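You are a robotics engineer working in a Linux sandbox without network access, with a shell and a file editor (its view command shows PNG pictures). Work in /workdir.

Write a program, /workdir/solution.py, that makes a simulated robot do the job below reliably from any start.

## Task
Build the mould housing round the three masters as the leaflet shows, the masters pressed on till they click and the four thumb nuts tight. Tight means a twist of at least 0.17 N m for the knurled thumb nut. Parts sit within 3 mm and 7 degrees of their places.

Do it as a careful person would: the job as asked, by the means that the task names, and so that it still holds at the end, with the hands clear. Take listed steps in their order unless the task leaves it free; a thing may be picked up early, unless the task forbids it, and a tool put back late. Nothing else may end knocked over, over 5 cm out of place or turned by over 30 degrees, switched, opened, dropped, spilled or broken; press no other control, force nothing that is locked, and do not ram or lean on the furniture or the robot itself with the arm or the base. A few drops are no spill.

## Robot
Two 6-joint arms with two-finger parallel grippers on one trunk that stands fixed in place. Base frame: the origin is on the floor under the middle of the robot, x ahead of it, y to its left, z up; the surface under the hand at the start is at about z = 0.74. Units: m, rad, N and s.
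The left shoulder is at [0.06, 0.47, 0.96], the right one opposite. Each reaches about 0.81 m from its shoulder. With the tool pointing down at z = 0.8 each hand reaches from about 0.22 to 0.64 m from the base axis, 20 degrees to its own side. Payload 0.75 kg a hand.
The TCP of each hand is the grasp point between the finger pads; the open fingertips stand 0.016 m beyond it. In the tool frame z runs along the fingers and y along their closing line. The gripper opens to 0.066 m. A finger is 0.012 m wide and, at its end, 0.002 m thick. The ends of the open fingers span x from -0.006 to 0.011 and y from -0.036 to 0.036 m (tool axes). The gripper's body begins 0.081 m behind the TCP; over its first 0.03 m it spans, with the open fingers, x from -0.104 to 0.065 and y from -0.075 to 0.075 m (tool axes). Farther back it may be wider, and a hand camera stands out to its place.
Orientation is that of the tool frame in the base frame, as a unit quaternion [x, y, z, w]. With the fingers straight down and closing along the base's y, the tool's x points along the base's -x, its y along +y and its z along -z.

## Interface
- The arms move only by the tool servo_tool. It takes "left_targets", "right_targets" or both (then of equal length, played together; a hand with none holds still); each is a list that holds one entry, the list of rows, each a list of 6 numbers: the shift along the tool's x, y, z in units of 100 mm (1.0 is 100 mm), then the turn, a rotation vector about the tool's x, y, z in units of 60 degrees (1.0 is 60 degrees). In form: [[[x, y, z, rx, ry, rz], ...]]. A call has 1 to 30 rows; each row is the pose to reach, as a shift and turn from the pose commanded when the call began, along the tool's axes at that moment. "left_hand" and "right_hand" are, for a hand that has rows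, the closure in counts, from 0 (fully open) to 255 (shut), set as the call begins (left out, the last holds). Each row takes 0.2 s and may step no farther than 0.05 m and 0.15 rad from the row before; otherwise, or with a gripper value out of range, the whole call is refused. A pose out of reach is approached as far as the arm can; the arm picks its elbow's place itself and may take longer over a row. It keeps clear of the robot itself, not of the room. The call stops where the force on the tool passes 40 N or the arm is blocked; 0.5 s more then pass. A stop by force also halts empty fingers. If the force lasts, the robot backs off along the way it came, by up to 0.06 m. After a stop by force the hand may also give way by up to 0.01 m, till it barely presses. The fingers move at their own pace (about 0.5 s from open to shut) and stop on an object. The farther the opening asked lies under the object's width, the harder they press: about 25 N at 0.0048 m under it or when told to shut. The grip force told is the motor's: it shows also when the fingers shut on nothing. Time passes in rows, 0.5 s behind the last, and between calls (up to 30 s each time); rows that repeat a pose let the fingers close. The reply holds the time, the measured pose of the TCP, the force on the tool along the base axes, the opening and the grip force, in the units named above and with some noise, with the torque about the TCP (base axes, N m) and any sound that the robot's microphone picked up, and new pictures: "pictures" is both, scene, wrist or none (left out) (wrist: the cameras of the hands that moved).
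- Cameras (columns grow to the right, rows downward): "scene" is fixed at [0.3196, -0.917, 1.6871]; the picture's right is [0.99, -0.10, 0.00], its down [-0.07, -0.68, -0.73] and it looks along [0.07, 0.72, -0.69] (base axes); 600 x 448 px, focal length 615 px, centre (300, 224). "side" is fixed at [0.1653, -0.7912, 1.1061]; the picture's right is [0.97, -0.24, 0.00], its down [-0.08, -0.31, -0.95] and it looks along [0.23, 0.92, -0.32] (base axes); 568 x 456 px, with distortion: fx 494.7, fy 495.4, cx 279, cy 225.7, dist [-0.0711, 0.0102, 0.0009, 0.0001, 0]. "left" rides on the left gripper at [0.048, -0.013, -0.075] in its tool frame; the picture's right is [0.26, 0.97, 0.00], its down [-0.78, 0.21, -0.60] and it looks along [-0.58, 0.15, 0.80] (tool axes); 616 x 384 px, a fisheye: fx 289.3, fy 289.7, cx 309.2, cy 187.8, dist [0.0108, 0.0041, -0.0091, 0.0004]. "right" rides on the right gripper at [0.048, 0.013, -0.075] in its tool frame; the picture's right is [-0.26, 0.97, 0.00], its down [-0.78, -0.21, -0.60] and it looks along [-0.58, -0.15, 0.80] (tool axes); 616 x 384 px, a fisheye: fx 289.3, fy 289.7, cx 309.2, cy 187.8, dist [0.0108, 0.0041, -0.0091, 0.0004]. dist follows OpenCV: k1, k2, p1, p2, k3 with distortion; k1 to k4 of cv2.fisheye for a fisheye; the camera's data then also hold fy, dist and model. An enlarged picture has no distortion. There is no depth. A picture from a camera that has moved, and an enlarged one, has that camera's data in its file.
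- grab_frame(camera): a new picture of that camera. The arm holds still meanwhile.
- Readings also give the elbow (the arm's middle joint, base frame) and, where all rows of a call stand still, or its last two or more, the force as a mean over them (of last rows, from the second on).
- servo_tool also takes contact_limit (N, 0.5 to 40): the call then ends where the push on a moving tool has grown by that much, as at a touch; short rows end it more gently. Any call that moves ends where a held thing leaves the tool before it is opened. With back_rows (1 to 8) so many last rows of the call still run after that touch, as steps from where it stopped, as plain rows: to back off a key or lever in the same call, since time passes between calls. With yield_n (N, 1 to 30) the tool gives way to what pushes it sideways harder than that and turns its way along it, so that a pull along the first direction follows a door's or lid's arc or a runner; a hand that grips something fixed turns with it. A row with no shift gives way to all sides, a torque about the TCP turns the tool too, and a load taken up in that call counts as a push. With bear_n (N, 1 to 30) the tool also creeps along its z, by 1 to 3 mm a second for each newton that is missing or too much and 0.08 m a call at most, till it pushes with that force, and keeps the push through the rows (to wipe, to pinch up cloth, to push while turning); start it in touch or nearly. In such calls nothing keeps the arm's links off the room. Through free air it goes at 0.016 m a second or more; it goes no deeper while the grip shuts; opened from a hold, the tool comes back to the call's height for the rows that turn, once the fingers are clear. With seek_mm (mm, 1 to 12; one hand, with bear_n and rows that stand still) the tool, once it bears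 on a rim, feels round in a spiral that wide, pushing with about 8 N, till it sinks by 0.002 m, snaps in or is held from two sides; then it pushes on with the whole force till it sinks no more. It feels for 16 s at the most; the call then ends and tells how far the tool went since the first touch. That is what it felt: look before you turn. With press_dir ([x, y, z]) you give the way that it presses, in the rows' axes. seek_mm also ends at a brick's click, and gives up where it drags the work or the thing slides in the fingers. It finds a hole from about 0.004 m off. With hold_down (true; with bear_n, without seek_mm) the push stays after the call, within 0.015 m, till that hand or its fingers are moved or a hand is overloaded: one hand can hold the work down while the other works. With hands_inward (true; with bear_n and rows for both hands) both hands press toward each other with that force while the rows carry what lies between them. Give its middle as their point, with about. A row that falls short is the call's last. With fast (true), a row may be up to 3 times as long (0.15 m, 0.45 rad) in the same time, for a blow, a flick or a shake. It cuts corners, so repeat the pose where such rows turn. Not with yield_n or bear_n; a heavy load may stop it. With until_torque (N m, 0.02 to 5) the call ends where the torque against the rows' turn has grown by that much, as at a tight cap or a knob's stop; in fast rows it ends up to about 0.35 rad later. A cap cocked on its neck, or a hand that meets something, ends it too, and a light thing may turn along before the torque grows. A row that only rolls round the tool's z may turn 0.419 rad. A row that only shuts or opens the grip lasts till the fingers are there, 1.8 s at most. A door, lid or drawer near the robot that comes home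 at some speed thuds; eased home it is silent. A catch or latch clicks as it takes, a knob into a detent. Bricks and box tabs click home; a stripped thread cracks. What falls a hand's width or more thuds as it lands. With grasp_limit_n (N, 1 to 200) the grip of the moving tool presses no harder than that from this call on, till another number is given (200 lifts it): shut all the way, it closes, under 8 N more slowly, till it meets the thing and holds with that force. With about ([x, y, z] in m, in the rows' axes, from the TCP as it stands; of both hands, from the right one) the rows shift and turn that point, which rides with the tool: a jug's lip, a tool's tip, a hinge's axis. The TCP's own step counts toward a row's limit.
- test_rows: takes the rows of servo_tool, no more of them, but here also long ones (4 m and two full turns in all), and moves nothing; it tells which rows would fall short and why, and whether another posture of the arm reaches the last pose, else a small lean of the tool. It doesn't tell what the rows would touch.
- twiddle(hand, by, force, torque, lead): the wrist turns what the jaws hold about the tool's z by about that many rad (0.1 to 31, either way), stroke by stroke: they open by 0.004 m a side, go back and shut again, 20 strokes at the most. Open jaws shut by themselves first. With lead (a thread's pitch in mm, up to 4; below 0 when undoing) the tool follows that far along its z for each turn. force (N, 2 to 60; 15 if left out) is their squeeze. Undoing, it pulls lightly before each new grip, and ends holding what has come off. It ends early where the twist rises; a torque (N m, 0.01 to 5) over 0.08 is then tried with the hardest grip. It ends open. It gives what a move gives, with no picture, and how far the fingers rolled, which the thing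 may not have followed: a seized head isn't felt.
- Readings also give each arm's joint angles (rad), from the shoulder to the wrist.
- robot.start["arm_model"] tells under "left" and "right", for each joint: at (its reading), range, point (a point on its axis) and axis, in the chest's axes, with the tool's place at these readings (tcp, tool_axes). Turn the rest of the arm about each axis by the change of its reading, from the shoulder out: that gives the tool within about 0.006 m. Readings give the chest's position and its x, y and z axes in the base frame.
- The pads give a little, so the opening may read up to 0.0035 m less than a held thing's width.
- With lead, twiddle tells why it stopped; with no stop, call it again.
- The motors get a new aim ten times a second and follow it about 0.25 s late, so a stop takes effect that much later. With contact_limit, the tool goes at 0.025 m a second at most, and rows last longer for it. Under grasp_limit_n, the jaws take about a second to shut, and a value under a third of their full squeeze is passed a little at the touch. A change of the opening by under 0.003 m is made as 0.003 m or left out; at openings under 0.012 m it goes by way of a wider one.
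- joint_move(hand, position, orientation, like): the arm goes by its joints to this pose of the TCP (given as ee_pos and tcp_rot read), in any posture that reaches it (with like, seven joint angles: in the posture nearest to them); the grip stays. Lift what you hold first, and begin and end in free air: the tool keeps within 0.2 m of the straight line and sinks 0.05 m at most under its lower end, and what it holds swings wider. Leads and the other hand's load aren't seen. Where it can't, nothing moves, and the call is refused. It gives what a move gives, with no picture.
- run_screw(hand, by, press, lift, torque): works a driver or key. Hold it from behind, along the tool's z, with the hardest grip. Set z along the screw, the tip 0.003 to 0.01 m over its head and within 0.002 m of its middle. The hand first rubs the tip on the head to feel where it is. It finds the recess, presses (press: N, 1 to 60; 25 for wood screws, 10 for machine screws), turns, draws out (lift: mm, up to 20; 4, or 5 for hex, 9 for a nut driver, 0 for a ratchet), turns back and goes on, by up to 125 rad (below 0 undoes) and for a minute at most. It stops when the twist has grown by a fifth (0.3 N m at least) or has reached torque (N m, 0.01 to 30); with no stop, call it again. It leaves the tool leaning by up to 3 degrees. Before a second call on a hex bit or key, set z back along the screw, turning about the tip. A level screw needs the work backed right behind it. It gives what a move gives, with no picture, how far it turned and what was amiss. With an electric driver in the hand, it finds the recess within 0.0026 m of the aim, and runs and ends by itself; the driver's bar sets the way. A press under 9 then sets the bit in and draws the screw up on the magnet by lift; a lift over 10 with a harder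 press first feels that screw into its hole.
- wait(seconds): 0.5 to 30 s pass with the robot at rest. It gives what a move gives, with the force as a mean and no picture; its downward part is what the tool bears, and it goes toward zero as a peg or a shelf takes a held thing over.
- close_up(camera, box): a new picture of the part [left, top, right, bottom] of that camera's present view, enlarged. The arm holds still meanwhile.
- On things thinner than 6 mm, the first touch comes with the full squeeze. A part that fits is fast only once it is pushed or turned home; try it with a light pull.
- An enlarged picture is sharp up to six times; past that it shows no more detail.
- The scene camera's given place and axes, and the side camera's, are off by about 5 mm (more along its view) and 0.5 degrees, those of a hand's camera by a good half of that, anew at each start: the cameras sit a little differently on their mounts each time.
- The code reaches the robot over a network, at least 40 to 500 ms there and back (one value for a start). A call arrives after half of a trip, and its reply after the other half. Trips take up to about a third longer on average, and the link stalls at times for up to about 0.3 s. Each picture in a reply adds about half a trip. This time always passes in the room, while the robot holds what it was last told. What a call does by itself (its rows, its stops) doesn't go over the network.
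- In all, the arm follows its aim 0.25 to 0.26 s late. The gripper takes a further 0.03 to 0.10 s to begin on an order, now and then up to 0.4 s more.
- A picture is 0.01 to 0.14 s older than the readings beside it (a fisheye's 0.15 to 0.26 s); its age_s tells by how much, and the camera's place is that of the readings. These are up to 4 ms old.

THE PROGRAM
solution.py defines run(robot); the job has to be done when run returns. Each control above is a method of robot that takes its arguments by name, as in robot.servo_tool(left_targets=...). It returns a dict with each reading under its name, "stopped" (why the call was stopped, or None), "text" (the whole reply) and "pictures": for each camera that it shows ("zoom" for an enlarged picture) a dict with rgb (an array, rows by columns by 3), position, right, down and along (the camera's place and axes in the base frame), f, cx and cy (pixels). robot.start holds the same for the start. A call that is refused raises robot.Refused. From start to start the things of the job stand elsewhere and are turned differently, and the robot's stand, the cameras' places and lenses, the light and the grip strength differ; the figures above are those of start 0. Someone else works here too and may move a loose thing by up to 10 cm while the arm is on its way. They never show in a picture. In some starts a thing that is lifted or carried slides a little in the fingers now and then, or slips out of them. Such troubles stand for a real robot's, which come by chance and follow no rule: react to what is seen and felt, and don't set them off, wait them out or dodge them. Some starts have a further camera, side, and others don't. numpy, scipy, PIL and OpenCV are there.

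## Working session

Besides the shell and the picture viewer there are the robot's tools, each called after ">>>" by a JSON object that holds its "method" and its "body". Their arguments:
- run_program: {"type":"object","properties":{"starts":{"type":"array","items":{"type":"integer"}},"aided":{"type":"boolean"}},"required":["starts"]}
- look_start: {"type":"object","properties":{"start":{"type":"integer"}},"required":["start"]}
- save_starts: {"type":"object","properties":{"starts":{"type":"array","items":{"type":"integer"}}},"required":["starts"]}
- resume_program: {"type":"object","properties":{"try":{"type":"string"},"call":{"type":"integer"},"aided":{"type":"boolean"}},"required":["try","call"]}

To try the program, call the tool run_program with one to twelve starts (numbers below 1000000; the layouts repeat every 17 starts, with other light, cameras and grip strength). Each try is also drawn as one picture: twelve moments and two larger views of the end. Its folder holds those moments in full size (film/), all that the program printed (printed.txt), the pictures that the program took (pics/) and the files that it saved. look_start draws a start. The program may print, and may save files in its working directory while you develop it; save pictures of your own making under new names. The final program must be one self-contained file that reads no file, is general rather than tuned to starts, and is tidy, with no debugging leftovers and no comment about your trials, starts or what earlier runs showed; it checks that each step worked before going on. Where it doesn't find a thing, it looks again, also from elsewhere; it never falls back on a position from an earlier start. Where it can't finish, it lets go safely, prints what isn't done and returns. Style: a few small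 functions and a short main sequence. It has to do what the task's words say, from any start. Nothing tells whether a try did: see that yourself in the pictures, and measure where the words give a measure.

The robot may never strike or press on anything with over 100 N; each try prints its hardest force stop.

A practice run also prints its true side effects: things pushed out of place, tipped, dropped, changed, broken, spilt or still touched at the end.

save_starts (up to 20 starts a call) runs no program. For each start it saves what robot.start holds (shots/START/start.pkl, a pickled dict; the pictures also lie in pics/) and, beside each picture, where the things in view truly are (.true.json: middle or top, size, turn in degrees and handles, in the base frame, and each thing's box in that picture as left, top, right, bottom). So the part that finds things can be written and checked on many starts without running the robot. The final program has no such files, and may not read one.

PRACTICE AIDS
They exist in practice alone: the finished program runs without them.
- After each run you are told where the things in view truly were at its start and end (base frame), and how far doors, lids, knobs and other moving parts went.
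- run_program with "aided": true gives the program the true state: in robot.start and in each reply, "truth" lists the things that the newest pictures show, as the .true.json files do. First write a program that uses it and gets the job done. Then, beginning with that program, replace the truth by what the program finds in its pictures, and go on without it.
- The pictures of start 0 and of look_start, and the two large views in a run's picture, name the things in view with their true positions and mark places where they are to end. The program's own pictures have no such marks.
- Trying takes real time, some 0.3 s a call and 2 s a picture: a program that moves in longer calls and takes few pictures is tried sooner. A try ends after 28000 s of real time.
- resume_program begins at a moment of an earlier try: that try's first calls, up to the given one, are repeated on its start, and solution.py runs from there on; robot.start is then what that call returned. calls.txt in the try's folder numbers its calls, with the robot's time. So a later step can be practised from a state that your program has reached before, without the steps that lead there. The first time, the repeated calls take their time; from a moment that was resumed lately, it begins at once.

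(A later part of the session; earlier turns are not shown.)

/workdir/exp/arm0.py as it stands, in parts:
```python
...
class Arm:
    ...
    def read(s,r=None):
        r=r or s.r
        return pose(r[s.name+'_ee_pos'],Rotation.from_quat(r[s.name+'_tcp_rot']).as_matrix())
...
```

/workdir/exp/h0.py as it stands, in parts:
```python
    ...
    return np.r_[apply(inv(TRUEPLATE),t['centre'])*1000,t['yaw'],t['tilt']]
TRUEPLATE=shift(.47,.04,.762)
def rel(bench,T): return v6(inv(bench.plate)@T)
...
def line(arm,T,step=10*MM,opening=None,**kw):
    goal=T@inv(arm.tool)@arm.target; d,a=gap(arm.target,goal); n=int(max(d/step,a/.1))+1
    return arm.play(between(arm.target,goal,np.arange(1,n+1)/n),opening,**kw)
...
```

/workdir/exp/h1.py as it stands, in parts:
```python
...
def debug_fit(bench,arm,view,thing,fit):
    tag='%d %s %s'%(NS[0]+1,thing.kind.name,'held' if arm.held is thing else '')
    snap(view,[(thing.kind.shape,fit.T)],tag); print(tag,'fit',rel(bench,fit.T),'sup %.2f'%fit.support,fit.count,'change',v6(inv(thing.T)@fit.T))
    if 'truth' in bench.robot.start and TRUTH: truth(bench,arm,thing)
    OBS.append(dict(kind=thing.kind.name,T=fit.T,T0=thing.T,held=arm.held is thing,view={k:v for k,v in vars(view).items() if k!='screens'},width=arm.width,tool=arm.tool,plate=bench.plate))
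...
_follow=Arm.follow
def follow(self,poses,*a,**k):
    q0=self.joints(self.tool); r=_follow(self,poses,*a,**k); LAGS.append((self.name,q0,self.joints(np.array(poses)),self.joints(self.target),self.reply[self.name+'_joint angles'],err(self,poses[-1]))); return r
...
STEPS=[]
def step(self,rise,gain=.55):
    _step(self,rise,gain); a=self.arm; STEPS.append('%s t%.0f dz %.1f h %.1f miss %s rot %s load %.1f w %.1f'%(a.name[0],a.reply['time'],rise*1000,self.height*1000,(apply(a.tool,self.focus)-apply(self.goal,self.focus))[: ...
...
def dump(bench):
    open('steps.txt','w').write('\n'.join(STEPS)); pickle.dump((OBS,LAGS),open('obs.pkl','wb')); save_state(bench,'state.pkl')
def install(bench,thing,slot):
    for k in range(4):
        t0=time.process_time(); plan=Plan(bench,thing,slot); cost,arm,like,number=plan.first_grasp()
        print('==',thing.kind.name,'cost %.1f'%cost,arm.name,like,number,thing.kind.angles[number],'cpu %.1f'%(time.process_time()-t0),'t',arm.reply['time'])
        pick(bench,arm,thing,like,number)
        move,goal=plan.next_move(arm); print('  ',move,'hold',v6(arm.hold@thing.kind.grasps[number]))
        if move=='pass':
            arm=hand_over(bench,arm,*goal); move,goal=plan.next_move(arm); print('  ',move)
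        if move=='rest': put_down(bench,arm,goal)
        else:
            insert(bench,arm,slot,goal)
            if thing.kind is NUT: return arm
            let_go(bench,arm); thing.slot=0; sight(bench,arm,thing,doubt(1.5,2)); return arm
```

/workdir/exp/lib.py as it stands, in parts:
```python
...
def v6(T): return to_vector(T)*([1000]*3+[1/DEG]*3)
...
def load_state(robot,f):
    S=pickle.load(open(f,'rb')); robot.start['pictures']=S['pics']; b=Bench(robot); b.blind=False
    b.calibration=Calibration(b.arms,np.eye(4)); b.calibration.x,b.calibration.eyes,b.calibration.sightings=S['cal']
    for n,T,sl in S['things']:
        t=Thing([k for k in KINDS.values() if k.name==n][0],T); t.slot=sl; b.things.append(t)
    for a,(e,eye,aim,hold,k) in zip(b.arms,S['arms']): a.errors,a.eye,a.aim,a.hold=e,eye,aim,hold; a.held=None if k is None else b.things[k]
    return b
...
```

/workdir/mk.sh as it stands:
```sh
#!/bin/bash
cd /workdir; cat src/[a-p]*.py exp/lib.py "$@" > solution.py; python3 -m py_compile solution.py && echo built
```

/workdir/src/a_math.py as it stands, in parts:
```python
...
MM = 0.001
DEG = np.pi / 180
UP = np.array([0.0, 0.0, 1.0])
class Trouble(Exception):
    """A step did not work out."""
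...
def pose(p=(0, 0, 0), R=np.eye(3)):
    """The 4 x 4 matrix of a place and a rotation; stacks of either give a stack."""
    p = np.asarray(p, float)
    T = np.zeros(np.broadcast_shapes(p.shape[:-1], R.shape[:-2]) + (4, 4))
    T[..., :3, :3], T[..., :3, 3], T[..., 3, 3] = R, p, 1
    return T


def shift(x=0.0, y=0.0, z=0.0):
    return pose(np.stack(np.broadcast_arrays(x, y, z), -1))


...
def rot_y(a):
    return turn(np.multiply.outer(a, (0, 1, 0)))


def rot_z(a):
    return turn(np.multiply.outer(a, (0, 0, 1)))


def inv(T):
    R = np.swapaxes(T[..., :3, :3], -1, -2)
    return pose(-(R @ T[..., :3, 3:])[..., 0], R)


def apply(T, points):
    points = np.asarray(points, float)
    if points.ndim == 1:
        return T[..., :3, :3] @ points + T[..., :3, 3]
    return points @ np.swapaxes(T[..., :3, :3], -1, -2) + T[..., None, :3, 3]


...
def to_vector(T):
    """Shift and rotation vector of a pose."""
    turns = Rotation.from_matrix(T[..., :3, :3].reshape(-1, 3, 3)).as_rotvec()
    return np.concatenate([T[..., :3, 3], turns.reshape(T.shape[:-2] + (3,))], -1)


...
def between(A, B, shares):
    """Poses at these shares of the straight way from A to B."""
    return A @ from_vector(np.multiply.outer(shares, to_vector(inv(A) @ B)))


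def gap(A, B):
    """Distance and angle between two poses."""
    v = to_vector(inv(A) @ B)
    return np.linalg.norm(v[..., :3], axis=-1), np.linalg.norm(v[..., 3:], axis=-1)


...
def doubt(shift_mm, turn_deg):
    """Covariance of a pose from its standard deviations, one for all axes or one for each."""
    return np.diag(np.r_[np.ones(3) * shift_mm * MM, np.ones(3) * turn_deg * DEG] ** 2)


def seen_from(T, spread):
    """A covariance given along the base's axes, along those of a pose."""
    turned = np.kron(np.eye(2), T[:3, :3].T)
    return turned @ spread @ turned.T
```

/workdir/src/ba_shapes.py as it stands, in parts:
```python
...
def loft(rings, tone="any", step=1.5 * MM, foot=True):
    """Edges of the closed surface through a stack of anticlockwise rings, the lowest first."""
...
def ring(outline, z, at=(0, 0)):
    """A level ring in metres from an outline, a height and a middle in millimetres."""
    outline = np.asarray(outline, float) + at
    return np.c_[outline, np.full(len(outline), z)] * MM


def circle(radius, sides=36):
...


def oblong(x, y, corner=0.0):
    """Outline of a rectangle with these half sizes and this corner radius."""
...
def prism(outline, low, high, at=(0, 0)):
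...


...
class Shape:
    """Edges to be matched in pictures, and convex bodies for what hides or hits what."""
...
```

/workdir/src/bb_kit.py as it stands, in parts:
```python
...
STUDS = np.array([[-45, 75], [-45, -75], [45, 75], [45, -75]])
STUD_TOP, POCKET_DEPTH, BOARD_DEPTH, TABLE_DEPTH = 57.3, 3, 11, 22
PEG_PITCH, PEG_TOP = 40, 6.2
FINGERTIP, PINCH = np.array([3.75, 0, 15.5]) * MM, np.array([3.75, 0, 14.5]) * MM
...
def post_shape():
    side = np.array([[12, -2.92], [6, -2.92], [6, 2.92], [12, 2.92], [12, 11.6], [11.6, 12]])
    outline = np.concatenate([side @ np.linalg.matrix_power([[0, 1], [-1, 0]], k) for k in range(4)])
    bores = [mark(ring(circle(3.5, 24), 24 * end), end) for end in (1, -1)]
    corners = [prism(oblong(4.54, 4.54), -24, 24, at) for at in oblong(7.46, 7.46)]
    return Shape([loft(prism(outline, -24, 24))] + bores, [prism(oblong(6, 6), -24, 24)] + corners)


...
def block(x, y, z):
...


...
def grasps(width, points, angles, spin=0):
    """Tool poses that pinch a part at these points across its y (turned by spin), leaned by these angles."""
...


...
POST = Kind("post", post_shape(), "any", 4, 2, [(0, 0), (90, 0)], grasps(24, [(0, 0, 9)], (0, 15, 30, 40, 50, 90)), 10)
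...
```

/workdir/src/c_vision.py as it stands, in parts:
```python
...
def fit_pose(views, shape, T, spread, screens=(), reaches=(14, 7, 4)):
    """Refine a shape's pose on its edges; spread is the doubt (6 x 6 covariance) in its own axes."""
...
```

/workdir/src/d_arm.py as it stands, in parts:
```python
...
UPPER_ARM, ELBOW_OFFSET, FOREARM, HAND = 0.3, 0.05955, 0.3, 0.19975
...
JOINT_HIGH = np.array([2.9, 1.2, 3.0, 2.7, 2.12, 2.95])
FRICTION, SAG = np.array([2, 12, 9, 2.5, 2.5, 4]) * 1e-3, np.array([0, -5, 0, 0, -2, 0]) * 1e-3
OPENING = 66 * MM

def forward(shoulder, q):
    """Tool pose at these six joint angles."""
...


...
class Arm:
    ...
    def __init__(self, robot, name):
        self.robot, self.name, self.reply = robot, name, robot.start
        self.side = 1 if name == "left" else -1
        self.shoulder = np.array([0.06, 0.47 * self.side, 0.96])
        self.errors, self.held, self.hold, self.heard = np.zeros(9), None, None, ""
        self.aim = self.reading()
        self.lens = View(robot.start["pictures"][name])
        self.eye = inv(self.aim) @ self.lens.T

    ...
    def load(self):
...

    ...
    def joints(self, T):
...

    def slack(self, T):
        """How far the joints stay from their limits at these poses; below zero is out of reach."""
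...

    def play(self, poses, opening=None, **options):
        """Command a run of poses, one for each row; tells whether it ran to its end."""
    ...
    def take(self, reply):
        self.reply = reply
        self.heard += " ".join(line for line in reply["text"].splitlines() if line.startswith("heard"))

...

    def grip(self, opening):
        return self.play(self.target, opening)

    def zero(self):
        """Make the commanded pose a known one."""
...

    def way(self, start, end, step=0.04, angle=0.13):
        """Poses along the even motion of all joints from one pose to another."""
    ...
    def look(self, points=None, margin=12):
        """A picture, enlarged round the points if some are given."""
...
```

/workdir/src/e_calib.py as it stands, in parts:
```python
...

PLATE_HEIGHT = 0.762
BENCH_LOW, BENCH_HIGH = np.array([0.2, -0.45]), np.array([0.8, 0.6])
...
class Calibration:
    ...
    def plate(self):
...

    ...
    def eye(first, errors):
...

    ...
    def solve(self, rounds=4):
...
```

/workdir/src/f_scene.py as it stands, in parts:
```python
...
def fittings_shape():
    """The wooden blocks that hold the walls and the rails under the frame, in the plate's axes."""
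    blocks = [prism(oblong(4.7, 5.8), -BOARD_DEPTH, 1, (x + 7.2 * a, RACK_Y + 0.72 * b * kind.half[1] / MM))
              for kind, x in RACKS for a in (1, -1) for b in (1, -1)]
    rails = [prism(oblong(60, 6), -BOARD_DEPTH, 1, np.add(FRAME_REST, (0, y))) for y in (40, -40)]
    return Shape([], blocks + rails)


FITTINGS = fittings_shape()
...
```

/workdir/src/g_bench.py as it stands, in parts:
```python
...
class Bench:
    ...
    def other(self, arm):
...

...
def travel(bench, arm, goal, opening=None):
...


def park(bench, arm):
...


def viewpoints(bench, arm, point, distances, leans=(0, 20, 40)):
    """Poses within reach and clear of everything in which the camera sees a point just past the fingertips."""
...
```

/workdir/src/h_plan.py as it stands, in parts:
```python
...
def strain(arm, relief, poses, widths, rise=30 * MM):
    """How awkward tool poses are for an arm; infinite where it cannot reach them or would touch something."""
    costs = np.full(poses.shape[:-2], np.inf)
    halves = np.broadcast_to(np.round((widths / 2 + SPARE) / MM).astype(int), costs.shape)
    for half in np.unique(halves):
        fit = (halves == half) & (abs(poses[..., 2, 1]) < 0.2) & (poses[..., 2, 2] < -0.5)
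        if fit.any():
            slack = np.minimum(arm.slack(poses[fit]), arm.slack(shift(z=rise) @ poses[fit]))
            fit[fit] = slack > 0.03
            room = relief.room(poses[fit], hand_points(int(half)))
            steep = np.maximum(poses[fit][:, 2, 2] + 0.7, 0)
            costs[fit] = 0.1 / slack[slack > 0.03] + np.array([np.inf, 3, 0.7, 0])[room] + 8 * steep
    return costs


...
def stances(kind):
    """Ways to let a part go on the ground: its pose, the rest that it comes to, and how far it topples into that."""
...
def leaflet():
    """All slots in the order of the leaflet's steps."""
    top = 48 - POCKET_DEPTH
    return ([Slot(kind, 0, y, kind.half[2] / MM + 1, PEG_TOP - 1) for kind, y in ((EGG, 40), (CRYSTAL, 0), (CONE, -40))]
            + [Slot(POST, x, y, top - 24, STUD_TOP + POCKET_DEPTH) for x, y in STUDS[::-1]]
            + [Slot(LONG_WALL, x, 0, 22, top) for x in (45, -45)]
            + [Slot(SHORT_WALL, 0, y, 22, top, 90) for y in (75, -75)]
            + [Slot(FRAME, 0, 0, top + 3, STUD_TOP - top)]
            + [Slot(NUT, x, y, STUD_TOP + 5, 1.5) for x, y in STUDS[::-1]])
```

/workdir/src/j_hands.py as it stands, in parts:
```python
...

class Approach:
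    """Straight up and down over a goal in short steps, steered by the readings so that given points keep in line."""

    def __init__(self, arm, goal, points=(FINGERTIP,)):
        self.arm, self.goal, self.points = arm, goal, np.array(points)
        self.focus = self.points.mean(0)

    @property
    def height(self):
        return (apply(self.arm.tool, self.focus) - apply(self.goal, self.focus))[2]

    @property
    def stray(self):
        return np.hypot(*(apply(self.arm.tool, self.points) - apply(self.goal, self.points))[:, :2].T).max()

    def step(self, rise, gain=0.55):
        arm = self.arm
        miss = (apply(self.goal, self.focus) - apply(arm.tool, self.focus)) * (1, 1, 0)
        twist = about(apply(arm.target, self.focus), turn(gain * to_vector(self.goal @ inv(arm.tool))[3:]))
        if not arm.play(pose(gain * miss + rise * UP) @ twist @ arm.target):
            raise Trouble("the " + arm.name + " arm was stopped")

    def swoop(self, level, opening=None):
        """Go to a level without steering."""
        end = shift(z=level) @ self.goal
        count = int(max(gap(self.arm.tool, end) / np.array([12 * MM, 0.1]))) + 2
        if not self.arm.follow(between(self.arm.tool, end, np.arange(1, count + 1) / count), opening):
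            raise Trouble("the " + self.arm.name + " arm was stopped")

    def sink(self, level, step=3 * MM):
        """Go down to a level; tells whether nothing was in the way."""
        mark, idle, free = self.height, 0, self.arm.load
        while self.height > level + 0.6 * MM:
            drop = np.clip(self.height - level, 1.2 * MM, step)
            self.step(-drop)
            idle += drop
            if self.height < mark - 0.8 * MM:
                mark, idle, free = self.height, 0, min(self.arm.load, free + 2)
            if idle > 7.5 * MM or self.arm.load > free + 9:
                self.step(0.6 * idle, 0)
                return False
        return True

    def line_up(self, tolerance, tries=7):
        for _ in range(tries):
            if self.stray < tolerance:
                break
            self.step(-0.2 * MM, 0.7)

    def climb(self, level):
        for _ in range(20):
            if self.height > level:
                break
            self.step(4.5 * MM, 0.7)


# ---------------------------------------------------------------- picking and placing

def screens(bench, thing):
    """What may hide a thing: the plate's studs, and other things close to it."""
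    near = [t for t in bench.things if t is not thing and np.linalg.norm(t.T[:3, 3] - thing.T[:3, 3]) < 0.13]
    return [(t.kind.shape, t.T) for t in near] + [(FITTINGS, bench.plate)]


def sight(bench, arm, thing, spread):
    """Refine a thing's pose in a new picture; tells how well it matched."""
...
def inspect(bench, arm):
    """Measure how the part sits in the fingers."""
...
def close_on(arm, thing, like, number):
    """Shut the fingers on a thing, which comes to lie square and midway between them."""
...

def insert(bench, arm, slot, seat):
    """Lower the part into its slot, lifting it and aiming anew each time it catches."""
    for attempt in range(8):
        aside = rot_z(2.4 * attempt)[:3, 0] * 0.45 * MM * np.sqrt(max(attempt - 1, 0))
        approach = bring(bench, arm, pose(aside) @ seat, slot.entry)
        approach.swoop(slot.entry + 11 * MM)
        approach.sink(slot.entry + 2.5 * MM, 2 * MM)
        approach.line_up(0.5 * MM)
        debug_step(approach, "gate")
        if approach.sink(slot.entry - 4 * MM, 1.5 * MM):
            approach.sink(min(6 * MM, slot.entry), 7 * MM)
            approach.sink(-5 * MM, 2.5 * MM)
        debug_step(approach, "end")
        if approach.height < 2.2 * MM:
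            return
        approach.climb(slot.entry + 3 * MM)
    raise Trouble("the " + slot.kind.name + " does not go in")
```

```bash
cd /workdir && cat > dev/lag2.py <<'E'
import pickle,sys,numpy as np
np.set_printoptions(precision=1,suppress=True,linewidth=200)
OBS,LAGS=pickle.load(open(sys.argv[1],'rb'))
for n,q0,qs,qc,qr,e in LAGS:
    qr=np.delete(qr,2)*([-1,1,1,-1,1,-1] if n=='left' else 1)
    d=np.diff(np.r_[[q0],qs],axis=0)[-1]
    print(n[0],'lag',(qc-qr)*1000,'dir',np.round(d*1000).astype(int),'elbow %.2f'%qr[2],'err',e[:3])
E
python3 dev/lag2.py runs/014_start5/obs.pkl
```

```text
l lag [-16.8  -7.8   6.7  14.9   6.4 -19.9] dir [  39 -106  104    0   -1   15] elbow 2.35 err [ 0.9 -0.1  0.7]
l lag [ -4.6 -11.9  -4.8  -7.1  -9.7  -4.2] dir [ -48   87  -53  -23  -38 -109] elbow 1.61 err [-0.6  3.5 -8.9]
l lag [-7.9 -6.6 -4.8 -4.   0.  -1.3] dir [ -4   0  13  -5 -33   7] elbow 1.66 err [-0.5  5.5 -4.4]
l lag [  1.  -36.2  -9.    1.   -1.7  -7.6] dir [  0 -14  -1   4  13  -6] elbow 1.65 err [ -3.9   4.2 -10.4]
l lag [ -6.2 -12.2 -11.4  -0.1   2.7   2.1] dir [  0  37  31   3 -67  -8] elbow 0.90 err [ -2.    7.9 -17.7]
l lag [ -6.4 -10.9  -8.2  -1.4  -5.4   0.9] dir [ -2   9 -28   0  19   4] elbow 0.82 err [  0.1   5.7 -11. ]
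l lag [ -0.9 -40.  -21.4  -1.4   1.5   4.8] dir [  0 -10  -7   0  15   2] elbow 0.81 err [ -3.1   4.8 -18. ]
l lag [ 6.9 -4.8  0.2 -8.2  5.   3. ] dir [  0  68  19 -26 -63  65] elbow 2.00 err [-4.5  0.2 -6.7]
l lag [ 2.  -9.3 -7.6 -9.4  4.4  8. ] dir [  0  13  -1 -11 -14  15] elbow 2.00 err [-2.8  1.7 -7.5]
l lag [ -2.5 -30.9  -8.   -0.2   5.8  -5.7] dir [ -1 -17  -2   7  14 -13] elbow 1.99 err [-1.5  1.8 -5.7]
l lag [  5.  -18.1   8.5 -12.1  -5.6   9.9] dir [  0   4  92 -24 -80  58] elbow 0.60 err [ -3.4   0.5 -17.4]
l lag [  2.8 -27.7  -2.5   1.4   2.5   3.3] dir [  1  -9   7  -5 -10   7] elbow 0.62 err [ -2.8  -0.5 -11.4]
l lag [  0.1 -44.6  -8.7  -8.4   0.5  -0.5] dir [  0 -10  -8   5  14 -11] elbow 0.63 err [ -1.4   3.6 -20. ]
l lag [-0.3 -3.  -5.9  0.8  1.3 -5.9] dir [  0  68  31   0 -99   0] elbow 2.14 err [-4.4  4.2 -6.4]
l lag [ 3.4 -8.7 -9.8 -4.6 -5.5  1. ] dir [  2  16  -2  -6 -23   1] elbow 2.14 err [-3.5  2.4 -6.4]
l lag [ -2.9 -23.8 -17.2   0.7   2.   -4.3] dir [  0 -17  -5   1  21  -1] elbow 2.14 err [-2.4  3.8 -4.6]
l lag [  5.7  -9.1 -22.8  -2.4   7.5   0.9] dir [  5  32 -60  -1  27 134] elbow 0.68 err [ -3.2   0.4 -13.5]
l lag [  3.5 -33.1   9.7  -1.8  -7.4  -3.6] dir [  1  -9  11   0 -14  -1] elbow 0.70 err [-2.4  0.4 -9.8]
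l lag [ -2.4 -43.3 -15.3  -1.8   3.3  -3.8] dir [-1 -7 -9 -1 17 -1] elbow 0.79 err [ -2.8   3.9 -17.2]
l lag [ -5.3 -14.    3.8  -0.9  -1.2  -5. ] dir [  0  56  26  -8 -81  19] elbow 1.81 err [-1.5  4.2 -9. ]
l lag [-4.6 -8.8  5.1 -4.3 -9.3  2.7] dir [ -2   5   4  -5 -21   5] elbow 1.82 err [-1.9  3.6 -6. ]
l lag [  1.9 -36.8  -6.5  -3.2  -2.   -4.4] dir [  1 -14  -5   1  20  -3] elbow 1.81 err [-1.9  2.  -7.5]
l lag [ -3.5 -19.2  -4.9   3.2 -12.1  -5.5] dir [ -11   43  -99    3   22 -143] elbow 0.61 err [ -1.4   3.4 -14.2]
l lag [ -2.4 -36.1   9.2  -1.4 -10.2   1.3] dir [ -1  -9  10   0 -16   2] elbow 0.64 err [ -1.    2.9 -12.1]
l lag [ -1.1 -43.7 -17.7   1.6   4.6  -3.9] dir [ 0 -6 -9  0 13 -2] elbow 0.71 err [ -2.4   3.4 -18.3]
```

```bash
cd /workdir && cat dev/plot.py; cat > dev/dyn2.py <<'E'
import sys; sys.path.insert(0,'dev')
import pickle,numpy as np
from plot import *
start,log=pickle.load(open('runs/008_start5/log.pkl','rb'))
qc=np.array([e['qc'][0] for e in log]); qr=np.array([np.delete(e['r']['left_joint angles'],2) for e in log])*[-1,1,1,-1,1,-1]
qc[:,[0,3,5]]*=np.sign(qc[0,0]*qr[0,0])
import cv2
W=1500;H=170; im=np.full((H*6,W,3),255,np.uint8)
for j in range(6):
    for y,c in ((qc[:,j],(255,0,0)),(qr[:,j],(0,0,255))):
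        y=(y-y.mean())*1000; s=2.2 if j in(1,2) else 4
        pts=np.c_[np.arange(len(y))*W/len(y),H*j+H/2-y*s].astype(np.int32); cv2.polylines(im,[pts],False,c,1)
cv2.imwrite('out/a.png',im)
E
python3 dev/dyn2.py
```

```text
import numpy as np, cv2
COL=[(200,60,0),(0,120,255),(0,150,0),(0,0,220),(160,0,160),(0,160,160),(80,80,80)]
def panel(series,w=1400,h=170,ylim=None,title='',lines=True):
    im=np.full((h,w,3),255,np.uint8)
    S=[(np.arange(len(s)),np.asarray(s,float)) if not isinstance(s,tuple) else (np.asarray(s[0],float),np.asarray(s[1],float)) for s in series]
    x0=min(s[0].min() for s in S); x1=max(s[0].max() for s in S)+1e-9
    y0,y1=ylim or (min(np.nanmin(s[1]) for s in S),max(np.nanmax(s[1]) for s in S)+1e-9)
    X=lambda x:(50+(x-x0)/(x1-x0)*(w-60)); Y=lambda y:(h-14-(y-y0)/(y1-y0)*(h-24))
    def ticks(a,b,n):
        st=10**np.floor(np.log10((b-a)/n)); st*=[k for k in (1,2,5,10) if st*k>=(b-a)/n][0]
        return np.arange(np.ceil(a/st),np.floor(b/st)+1)*st
    for y in ticks(y0,y1,6):
        cv2.line(im,(50,int(Y(y))),(w,int(Y(y))),(215,215,215) if abs(y)>1e-12 else (140,140,140)); cv2.putText(im,'%g'%round(y,6),(2,int(Y(y))+4),0,0.38,(0,0,0))
    for x in ticks(x0,x1,max(3,w//110)):
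        cv2.line(im,(int(X(x)),0),(int(X(x)),h-14),(230,230,230)); cv2.putText(im,'%g'%round(x,6),(int(X(x))-8,h-2),0,0.38,(0,0,0))
    for k,(x,y) in enumerate(S):
        ok=np.isfinite(y); P=np.c_[X(x[ok]),np.clip(Y(y[ok]),-999,9999)].astype(np.int32)
        if lines: cv2.polylines(im,[P],False,COL[k%7],1,cv2.LINE_AA)
        for p in P: cv2.circle(im,tuple(map(int,p)),2,COL[k%7],-1)
    cv2.putText(im,title,(56,12),0,0.45,(0,0,0))
    return im
def save(f,panels,cols=1):
    while len(panels)%cols: panels.append(np.full_like(panels[0],255))
    cv2.imwrite(f,np.vstack([np.hstack(panels[i:i+cols]) for i in range(0,len(panels),cols)]))
```

View /workdir/out/a.png

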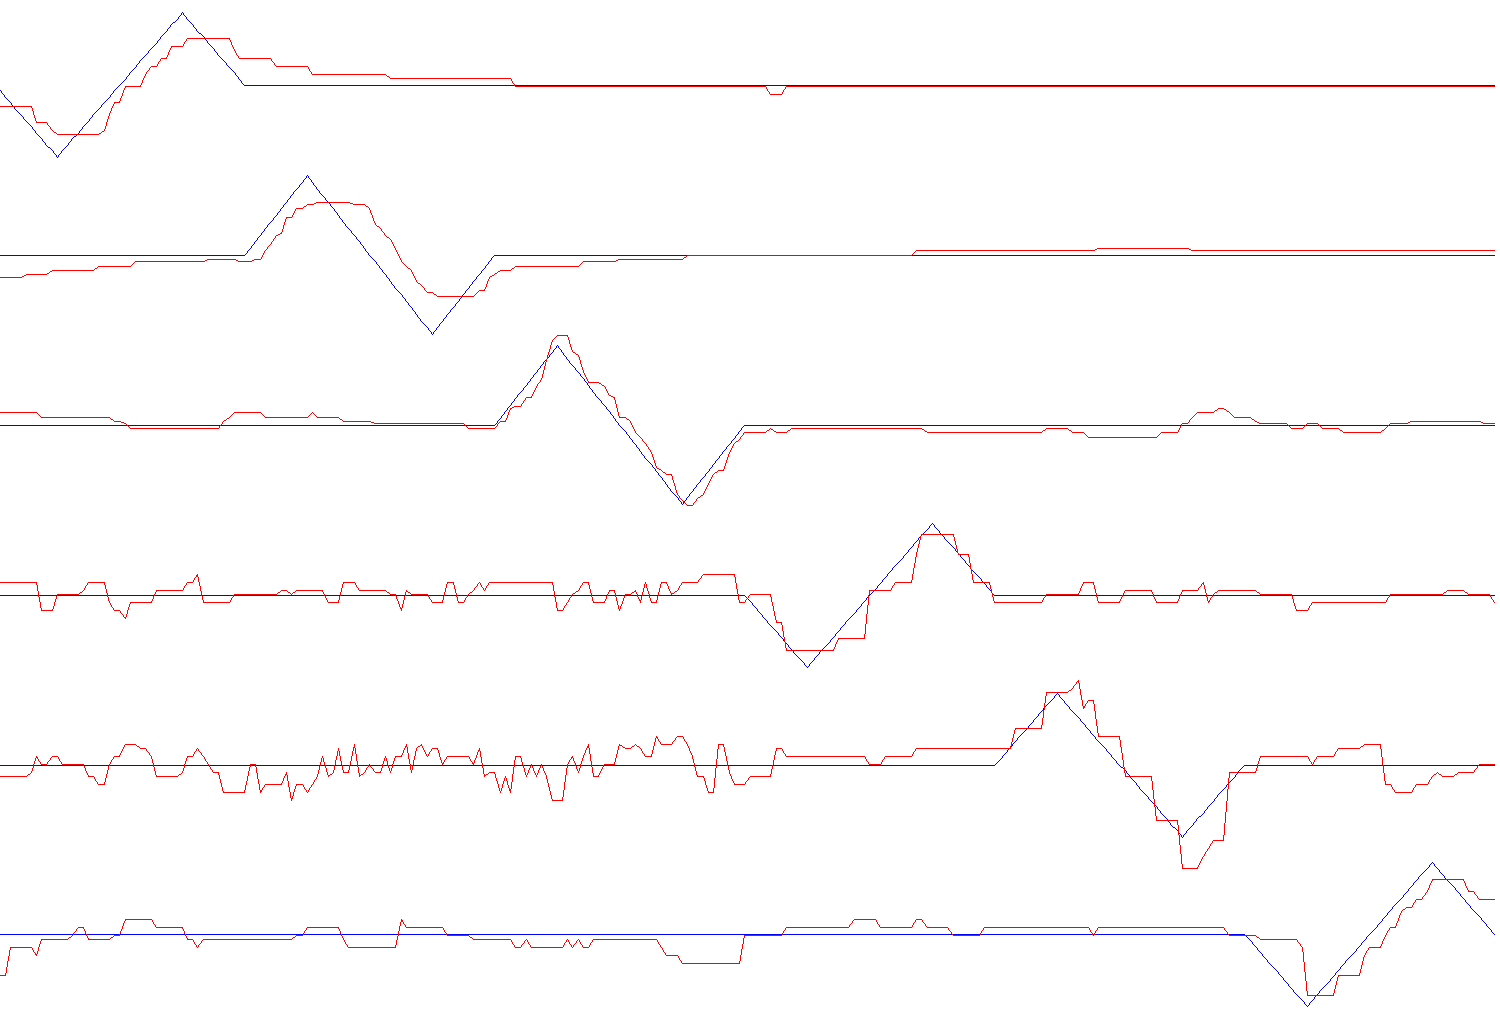

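```bash
cd /workdir
python3 - <<'E'
import cv2,numpy as np
ims=[cv2.imread(f'/workdir/runs/014_start5/s{k:03d}.jpg') for k in (9,13,12)]
cv2.imwrite('/workdir/out/a.png',np.hstack([cv2.resize(i[150:520,140:480],None,fx=1.7,fy=1.7,interpolation=cv2.INTER_CUBIC) for i in ims]))
E
```

```text
(no output)
```

View /workdir/out/a.png

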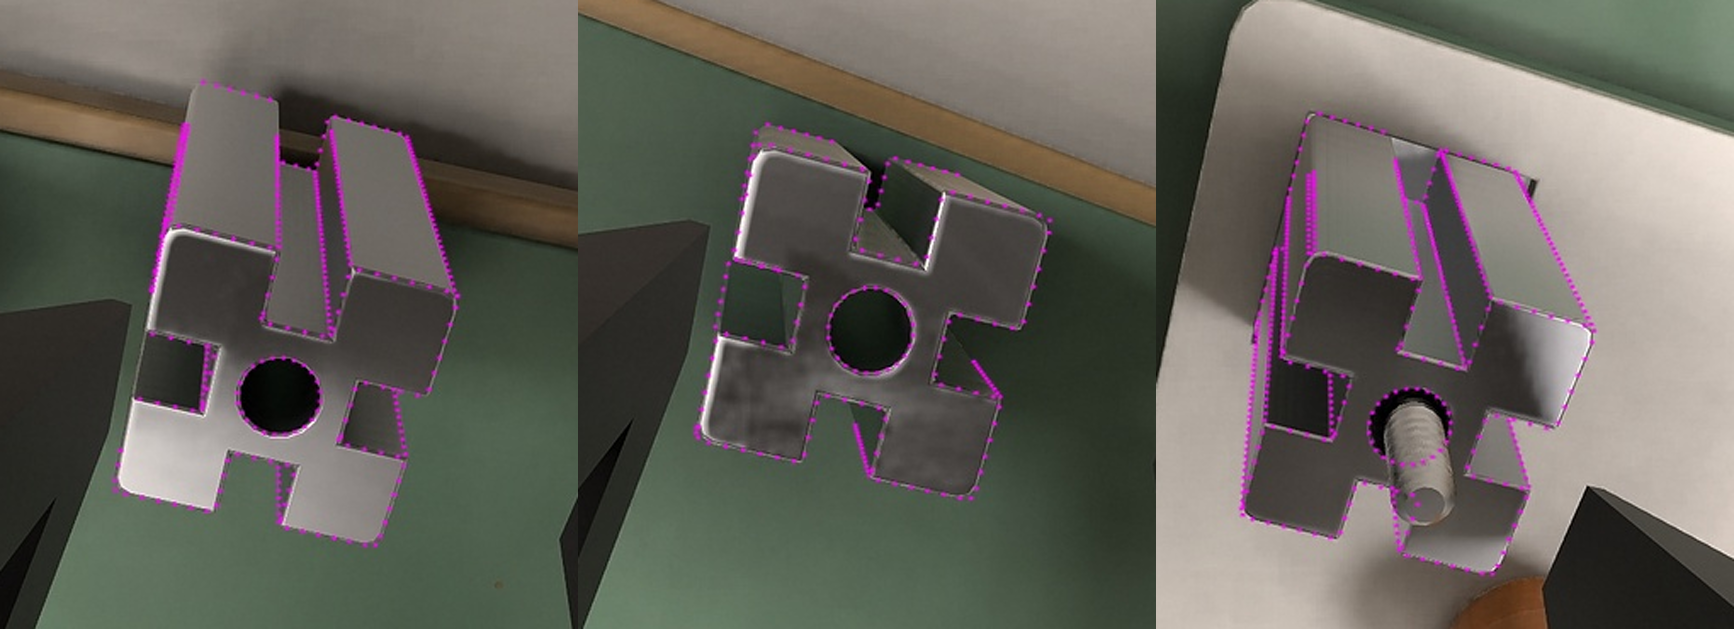

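```bash
cd /workdir && python3 - <<'E'
p='src/bb_kit.py'; s=open(p).read()
s=s.replace("side = np.array([[12, -2.92], [6, -2.92], [6, 2.92], [12, 2.92], [12, 11.6], [11.6, 12]])",
"side = np.r_[[[11.88, -2.9], [5.95, -2.9], [5.95, 2.9], [11.88, 2.9]], oblong(11.88, 11.88, 1.3)[:6]]")
s=s.replace("bores = [mark(ring(circle(3.5, 24), 24 * end), end) for end in (1, -1)]\n    corners = [prism(oblong(4.54, 4.54), -24, 24, at) for at in oblong(7.46, 7.46)]\n    return Shape([loft(prism(outline, -24, 24))] + bores, [prism(oblong(6, 6), -24, 24)] + corners)",
"bores = [mark(ring(circle(3.5, 24), 23.9 * end), end) for end in (1, -1)]\n    corners = [prism(oblong(4.49, 4.49), -23.9, 23.9, at) for at in oblong(7.39, 7.39)]\n    return Shape([loft(prism(outline, -23.9, 23.9))] + bores, [prism(oblong(5.95, 5.95), -23.9, 23.9)] + corners)")
s=s.replace("57.3, 3, 11, 22","57.3, 3, 12, 23")
open(p,'w').write(s)
p='src/e_calib.py'; s=open(p).read(); s=s.replace("PLATE_HEIGHT = 0.762","PLATE_HEIGHT = 0.763"); open(p,'w').write(s)
p='src/f_scene.py'; s=open(p).read(); s=s.replace("-BOARD_DEPTH, 1,","-BOARD_DEPTH, 0,"); open(p,'w').write(s)
p='exp/h0.py'; s=open(p).read(); s=s.replace("shift(.47,.04,.762)","shift(.47,.04,.763)"); open(p,'w').write(s)

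p='src/d_arm.py'; s=open(p).read()
s=s.replace("FRICTION, SAG = np.array([2, 12, 9, 2.5, 2.5, 4]) * 1e-3, np.array([0, -5, 0, 0, -2, 0]) * 1e-3\n","")
i=s.index('    def follow(self'); j=s.index('    def grip(self')
s=s[:i]+'''    def drive(self, joints, opening=None, **options):
        return self.play(forward(self.shoulder + self.errors[6:], joints + self.errors[:6]), opening, **options)

    def follow(self, poses, opening=None, rest=1):
        """Go through poses, commanding each joint ahead by as much as friction and weight hold it back."""
        q = self.joints(np.r_[[self.tool], poses])
        reach = np.hypot(*(poses[:, :3, 3] - HAND * poses[:, :3, 2] - self.shoulder)[:, :2].T)[:, None]
        friction, weight = (base + reach * rate for base, rate in (FRICTION, WEIGHT))
        sense = np.tanh(np.diff(q, axis=0) / 0.004)
        ahead = q[1:] + friction * sense + weight + self.droop
        done = self.drive(np.r_[ahead, ahead[[-1] * rest]], opening)
        if done and len(poses) > 4:
            self.droop += np.clip(q[-1] - self.joints(self.tool), -0.01, 0.01) * (0, 0.3, 0.3, 0, 0.2, 0)
        return done

    def rates(self, point):
        """How a point on the tool moves, and how the tool turns, for each joint."""
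        tool = self.tool
        moved = forward(self.shoulder + self.errors[6:], self.joints(tool) + self.errors[:6] + 1e-6 * np.eye(6))
        return np.c_[apply(moved, point) - apply(tool, point), to_vector(moved @ inv(tool))[:, 3:]].T / 1e-6

'''+s[j:]
s=s.replace("OPENING = 66 * MM","FRICTION = np.array([[4, 2, 9, 3, 3, 4], [0, 22, 0, 0, 0, 0]]) * 1e-3\nWEIGHT = np.array([[0, 2, -6, 0, -2, 0], [0, -52, 0, 0, 0, 0]]) * 1e-3\nOPENING = 66 * MM")
s=s.replace('''self.errors, self.held, self.hold, self.heard = np.zeros(9), None, None, ""''','''self.errors, self.droop, self.held, self.hold, self.heard = np.zeros(9), np.zeros(6), None, None, ""''')
s=s.replace('''if line.startswith("heard"))''','''if line.startswith("heard"))''')
open(p,'w').write(s)

p='src/j_hands.py'; s=open(p).read()
i=s.index('class Approach'); j=s.index('# ---------------------------------------------------------------- picking')
s=s[:i]+'''class Approach:
    """Toward a goal along a line in short steps, steered by the readings so that given points keep to that line."""

    EASE = np.array([1.3, 2, 3, 10, 10, 12]) * 1e-3

    def __init__(self, arm, goal, points=(FINGERTIP,), axis=UP):
        self.arm, self.goal, self.points, self.axis = arm, goal, np.array(points), axis
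        self.focus = self.points.mean(0)
        self.across = np.eye(3) - np.outer(axis, axis)

    @property
    def height(self):
        return (apply(self.arm.tool, self.focus) - apply(self.goal, self.focus)) @ self.axis

    @property
    def stray(self):
        return np.linalg.norm((apply(self.arm.tool, self.points) - apply(self.goal, self.points)) @ self.across, axis=1).max()

    def step(self, rise, gain=0.6):
        """Move along the line; sideways it is mostly the wrist that steers, as it has the least friction."""
        arm, along = self.arm, np.eye(3) - self.across
        rates = arm.rates(self.focus)
        miss = np.r_[(apply(self.goal, self.focus) - apply(arm.tool, self.focus)) @ self.across,
                     to_vector(self.goal @ inv(arm.tool))[3:]]
        care = (np.kron(np.diag([1, 0]), self.across / (0.3 * MM) ** 2 + along / (2 * MM) ** 2)
                + np.kron(np.diag([0, 1]), self.across / (0.45 * DEG) ** 2 + along / (0.15 * DEG) ** 2))
        steer = np.linalg.solve(rates.T @ care @ rates + np.diag(self.EASE ** -2), rates.T @ care @ miss)
        advance = np.linalg.solve(rates, np.r_[rise * self.axis, 0, 0, 0])
        if not arm.drive(arm.joints(arm.target) + gain * steer + advance):
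            raise Trouble("the " + arm.name + " arm was stopped")

    def swoop(self, level, opening=None):
        """Go to a level without steering."""
        end = pose(level * self.axis) @ self.goal
        count = int(max(gap(self.arm.tool, end) / np.array([10 * MM, 0.1]))) + 2
        if not self.arm.follow(between(self.arm.tool, end, np.arange(1, count + 1) / count), opening):
            raise Trouble("the " + self.arm.name + " arm was stopped")

    def sink(self, level, step=3 * MM):
        """Go on to a level; tells whether nothing was in the way."""
        mark, idle, free = self.height, 0, max(self.arm.load, 1.5)
        while self.height > level + 0.7 * MM:
            drop = np.clip(self.height - level, 1.2 * MM, step)
            self.step(-drop, 0.6 if self.arm.load < free + 2 else 0.2)
            idle += drop
            if self.height < mark - 0.8 * MM:
                mark, idle, free = self.height, 0, min(max(self.arm.load, 1.5), free + 0.5)
            if self.arm.load > free + 8 or idle > 5 * MM and self.arm.load > free + 3.5 or idle > 16 * MM:
                self.step(idle + 2 * MM, 0)
                return False
        return True

    def line_up(self, tolerance, tries=7):
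        for _ in range(tries):
            if self.stray < tolerance:
                break
            self.step(0, 0.7)

    def climb(self, level):
        for _ in range(20):
            if self.height > level:
                break
            self.step((8 if self.arm.load > -2 else 4.5) * MM)


'''+s[j:]
s=s.replace('''    return [(t.kind.shape, t.T) for t in near] + [(FITTINGS, bench.plate)]''','''    hands = [(arm.fingers, arm.tool) for arm in bench.arms if arm.held is thing]
    return [(t.kind.shape, t.T) for t in near] + [(FITTINGS, bench.plate)] + hands''')
s=s.replace("def insert(bench","""def hand_over(bench, giver, T, like, number):
    \"\"\"Pass a wall to the other hand in the air.\"\"\"
    taker, thing = bench.other(giver), giver.held
    grasp = thing.kind.likes[like] @ thing.kind.grasps[number]
    travel(bench, giver, T @ inv(giver.hold))
    inspect(bench, giver)
    travel(bench, taker, thing.T @ grasp @ shift(z=-45 * MM), 24 * MM)
    sight(bench, taker, thing, doubt(1.5, 1))
    goal = thing.T @ grasp
    approach = Approach(taker, goal, axis=-goal[:3, 2])
    approach.swoop(8 * MM)
    approach.line_up(2 * MM, 3)
    approach.swoop(0)
    approach.line_up(1 * MM, 4)
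    close_on(taker, thing, like, number)
    giver.held = None
    giver.grip(24 * MM)
    Approach(giver, giver.tool, axis=-giver.tool[:3, 2]).swoop(50 * MM)
    park(bench, giver)
    inspect(bench, taker)
    return taker


def insert(bench""")
s=s.replace("approach.swoop(slot.entry + 11 * MM)","approach.swoop(slot.entry + 10 * MM)")
open(p,'w').write(s)
p='src/h_plan.py'; s=open(p).read()
s=s.replace("""            costs[fit] = 0.1 / slack[slack > 0.03] + np.array([np.inf, 3, 0.7, 0])[room] + 8 * steep""",
"""            stretch = 0.25 / (arm.joints(poses[fit])[:, 2] - 0.2) ** 2
            costs[fit] = 0.05 / slack[slack > 0.03] + stretch + np.array([np.inf, 3, 0.7, 0])[room] + 8 * steep""")
s=s.replace("kind.half[2] / MM + 1, PEG_TOP - 1)","kind.half[2] / MM + 0.5, PEG_TOP - 0.5)")
open(p,'w').write(s)
p='exp/h1.py'; s=open(p).read()
s=s.replace("def step(self,rise,gain=.55)","def step(self,rise,gain=.6)")
s+='''
def guess_yaw(bench,arm,thing,tilt):
    P=viewpoints(bench,arm,thing.T[:3,3],(.16,),(0,20)); travel(bench,arm,P[np.argmin(gap(arm.tool,P)[1])],66*MM); v=arm.look(thing.T[:3,3]+block((-30,30),(-30,30),(-10,10)))
    k=thing.kind
    H=[pose(thing.T[:3,3])@rot_z(a*DEG)@rot_y(tilt*DEG)@rot_z(k.stances[-1][1]*DEG) for a in range(0,360//k.flips,10)]
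    F=[fit_pose([v],k.shape,T,seen_from(T,doubt((2,2,1),(1,1,5) if tilt>80 else 5)),reaches=(24,14,7,4)) for T in H]; f=max(F,key=lambda f:f.support); debug_fit(bench,arm,v,thing,f); thing.T=f.T
def wall_slot(bench,s):
    P=[apply(inv(bench.plate),t.T[:3,3]) for t in bench.things if t.kind is POST]
    a,b=[min(P,key=lambda p:np.linalg.norm(p-apply(s.T,(0,k*(s.kind.half[1]+.007),0)))) for k in (1,-1)]
    s.T=shift(*((a+b)/2)[:2],s.T[2,3])@rot_z(np.arctan2(*(a-b)[1::-1])-np.pi/2); print('wall slot',v6(s.T),np.linalg.norm(a-b))
'''
s=s.replace("thing.slot=0; sight(bench,arm,thing,doubt(1.5,2)); return arm","thing.slot=0; sight(bench,arm,thing,doubt(1.5,2))\n            if thing.kind is POST: thing.T=pose((*thing.T[:2,3],bench.plate[2,3]+.021))@rot_z(np.arctan2(thing.T[1,0],thing.T[0,0])); sight(bench,arm,thing,doubt((1,1,.02),(.02,.02,2)))\n            return arm")
open(p,'w').write(s)
E
cat > exp/e6.py <<'E'
def run(robot):
    bench=load_state(robot,'/workdir/runs/014_start5/state.pkl'); L,R=bench.arms
    try:
        S=leaflet(); P=[t for t in bench.things if t.kind is POST]
        P[0].T=bench.plate@shift(.0457,-.0758,.021)
        guess_yaw(bench,L,P[2],90)
        install(bench,P[2],S[6])
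        W=[t for t in bench.things if t.kind.tone=='blue']
        for t,s in zip(W,S[7:11]): wall_slot(bench,s); install(bench,t,s)
    finally: dump(bench)
E
./mk.sh exp/h0.py exp/h1.py exp/e6.py; tail -1 runs/014_start5/calls.txt
```

```text
built
346 474.0 s grab_frame
```

>>> {"method": "resume_program", "body": {"try": "014_start5", "call": 346, "aided": true}}

```text
start 5: the program ran to its end; ended at 891 s after 318 calls; force stops 0; side effects: none; picture: runs/015_start5/film.png
truly, at the start (base frame, m): slotted corner post middle [0.367, 0.268, 0.775], turned 154.0 degrees; slotted corner post middle [0.292, 0.23, 0.775], turned 177.0 degrees; slotted corner post middle [0.311, 0.42, 0.752], turned -179.0 degrees; slotted corner post middle [0.304, 0.182, 0.775], turned -175.0 degrees; long acrylic wall middle [0.55, -0.185, 0.773], turned -90.0 degrees; long acrylic wall middle [0.495, -0.185, 0.773], turned -90.0 degrees; short acrylic wall middle [0.44, -0.185, 0.773], turned -90.0 degrees; short acrylic wall middle [0.385, -0.185, 0.773], turned -90.0 degrees; black clamp frame middle [0.51, 0.27, 0.766], turned -90.0 degrees; orange egg master middle [0.335, 0.02, 0.768], turned -90.0 degrees; purple crystal master middle [0.371, 0.137, 0.762], turned -35.0 degrees; red cone master middle [0.335, 0.08, 0.769], turned -90.0 degrees; knurled thumb nut middle [0.315, -0.022, 0.757], turned -150.0 degrees; knurled thumb nut middle [0.275, 0.06, 0.749], turned 131.0 degrees; knurled thumb nut middle [0.416, -0.287, 0.757], turned -134.0 degrees; knurled thumb nut middle [0.293, -0.321, 0.752], turned 179.0 degrees
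truly, at the end (base frame, m): slotted corner post middle [0.516, -0.036, 0.784], turned 180.0 degrees; slotted corner post middle [0.516, 0.115, 0.784], turned 0.0 degrees; slotted corner post middle [0.426, 0.115, 0.784], turned 178.0 degrees; slotted corner post middle [0.425, -0.036, 0.784], turned -91.0 degrees; long acrylic wall middle [0.517, 0.04, 0.785], turned -90.0 degrees; long acrylic wall middle [0.425, 0.04, 0.785], turned -90.0 degrees; short acrylic wall middle [0.472, 0.114, 0.785], turned 0.0 degrees; short acrylic wall middle [0.47, -0.036, 0.785], turned 180.0 degrees; black clamp frame middle [0.51, 0.27, 0.766], turned -90.0 degrees; orange egg master middle [0.47, 0.08, 0.78], turned -96.0 degrees; purple crystal master middle [0.371, 0.137, 0.762], turned -35.0 degrees; red cone master middle [0.47, 0.0, 0.782], turned -3.0 degrees; knurled thumb nut middle [0.315, -0.022, 0.757], turned -150.0 degrees; knurled thumb nut middle [0.275, 0.06, 0.749], turned 133.0 degrees; knurled thumb nut middle [0.416, -0.287, 0.757], turned -135.0 degrees; knurled thumb nut middle [0.293, -0.321, 0.752], turned 179.0 degrees
end h 1.2 stray 1.19 load 2.7 
14 long wall  fit [-46.57  -0.37  22.68   7.55   0.26 179.6 ] sup 0.64 222 change [ 0.75 -0.02 -0.48  0.82 -5.32 -0.48]
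   truth [-45.   0.  22. -90.   0.]
wall slot [ 0.3  74.87 22.    0.    0.   90.1 ] 0.09004092345942928
== short wall cost 5.4 right 0 2 15 cpu 0.8 t 695.4
15 short wall  fit [ -31.09 -225.36   10.42   -0.15    0.2     0.1 ] sup 0.67 195 change [-1.09 -0.36 -0.58 -0.15  0.2   0.1 ]
   truth [ -30. -225.   10.  -90.    0.]
16 short wall held fit [ -32.77 -226.23   43.66    0.21    0.17    0.13] sup 0.60 102 change [ 0.23  0.21 -1.14  0.49 -0.09 -0.15]
   truth [ -32. -226.   45.  -90.    0.]
   pass hold [-0.02 -0.15  1.16  0.12 -0.56  0.12]
17 short wall held fit [-131.57  -37.91  164.07   -0.19  142.64 -108.98] sup 0.67 102 change [ 0.05  0.46 -0.84 -0.34  0.04  0.18]
   truth [-130.  -39.  164.  -91.  105.]
18 short wall  fit [-131.09  -38.57  163.82   -0.64  141.53 -110.43] sup 0.60 179 change [-0.48  0.07  0.71  1.16 -0.17 -0.24]
   truth [-131.  -39.  163.  -90.  105.]
19 short wall held fit [-132.14  -38.63  162.56  -75.78    0.02   -0.54] sup 0.63 73 change [-0.02  1.2  -0.36  0.14  0.19 -0.01]
   truth [-132.  -39.  161.  -91.  105.]
   seat
20 short wall held fit [-3.45 74.48 83.41  0.16  0.26 90.04] sup 0.56 73 change [ 0.    0.14  0.17 -0.05 -0.01  0.04]
   truth [ -4.  74.  82.   0. 179.]
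    gate h 45.9 stray 0.93 load 0.4 
    end h 1.2 stray 1.88 load 2.9 
21 short wall  fit [ 1.71 73.95 22.4   0.44  0.3  90.02] sup 0.55 150 change [-0.21  0.26 -0.84  0.5  -0.31 -0.01]
   truth [  2.  74.  22.   0. 180.]
wall slot [  0.34 -75.77  22.     0.     0.    89.96] 0.0907392767548419
== short wall cost 1.1 right 1 10 15 cpu 0.1 t 756.7
22 short wall  fit [ -86.27 -225.     10.61    0.43   -0.2     0.  ] sup 0.69 167 change [-1.27  0.   -0.39  0.43 -0.2   0.  ]
   truth [ -85. -225.   10.  -90.    0.]
23 short wall held fit [ -85.48 -227.32   44.15    1.17   -1.   -179.66] sup 0.68 86 change [ 0.04 -0.27 -0.68  0.74  0.4   0.2 ]
   truth [ -84. -227.   45.  -90.    1.]
   seat hold [-0.09 -0.19  1.15 -0.34 -0.79 -0.3 ]
24 short wall held fit [  1.94 -78.14  87.48   0.18   0.37  89.64] sup 0.53 87 change [ 0.21 -0.17 -1.14  0.5  -0.25  0.1 ]
   truth [  2. -78.  88. 179.   1.]
    gate h 43.1 stray 0.40 load 1.1 
    end h -0.6 stray 0.65 load 2.0 
25 short wall  fit [ -0.1  -76.22  22.62   0.04   0.05  89.89] sup 0.55 143 change [-0.83  0.59  1.26  0.68  0.01 -0.26]
   truth [  0. -76.  22. 180.   0.]
```

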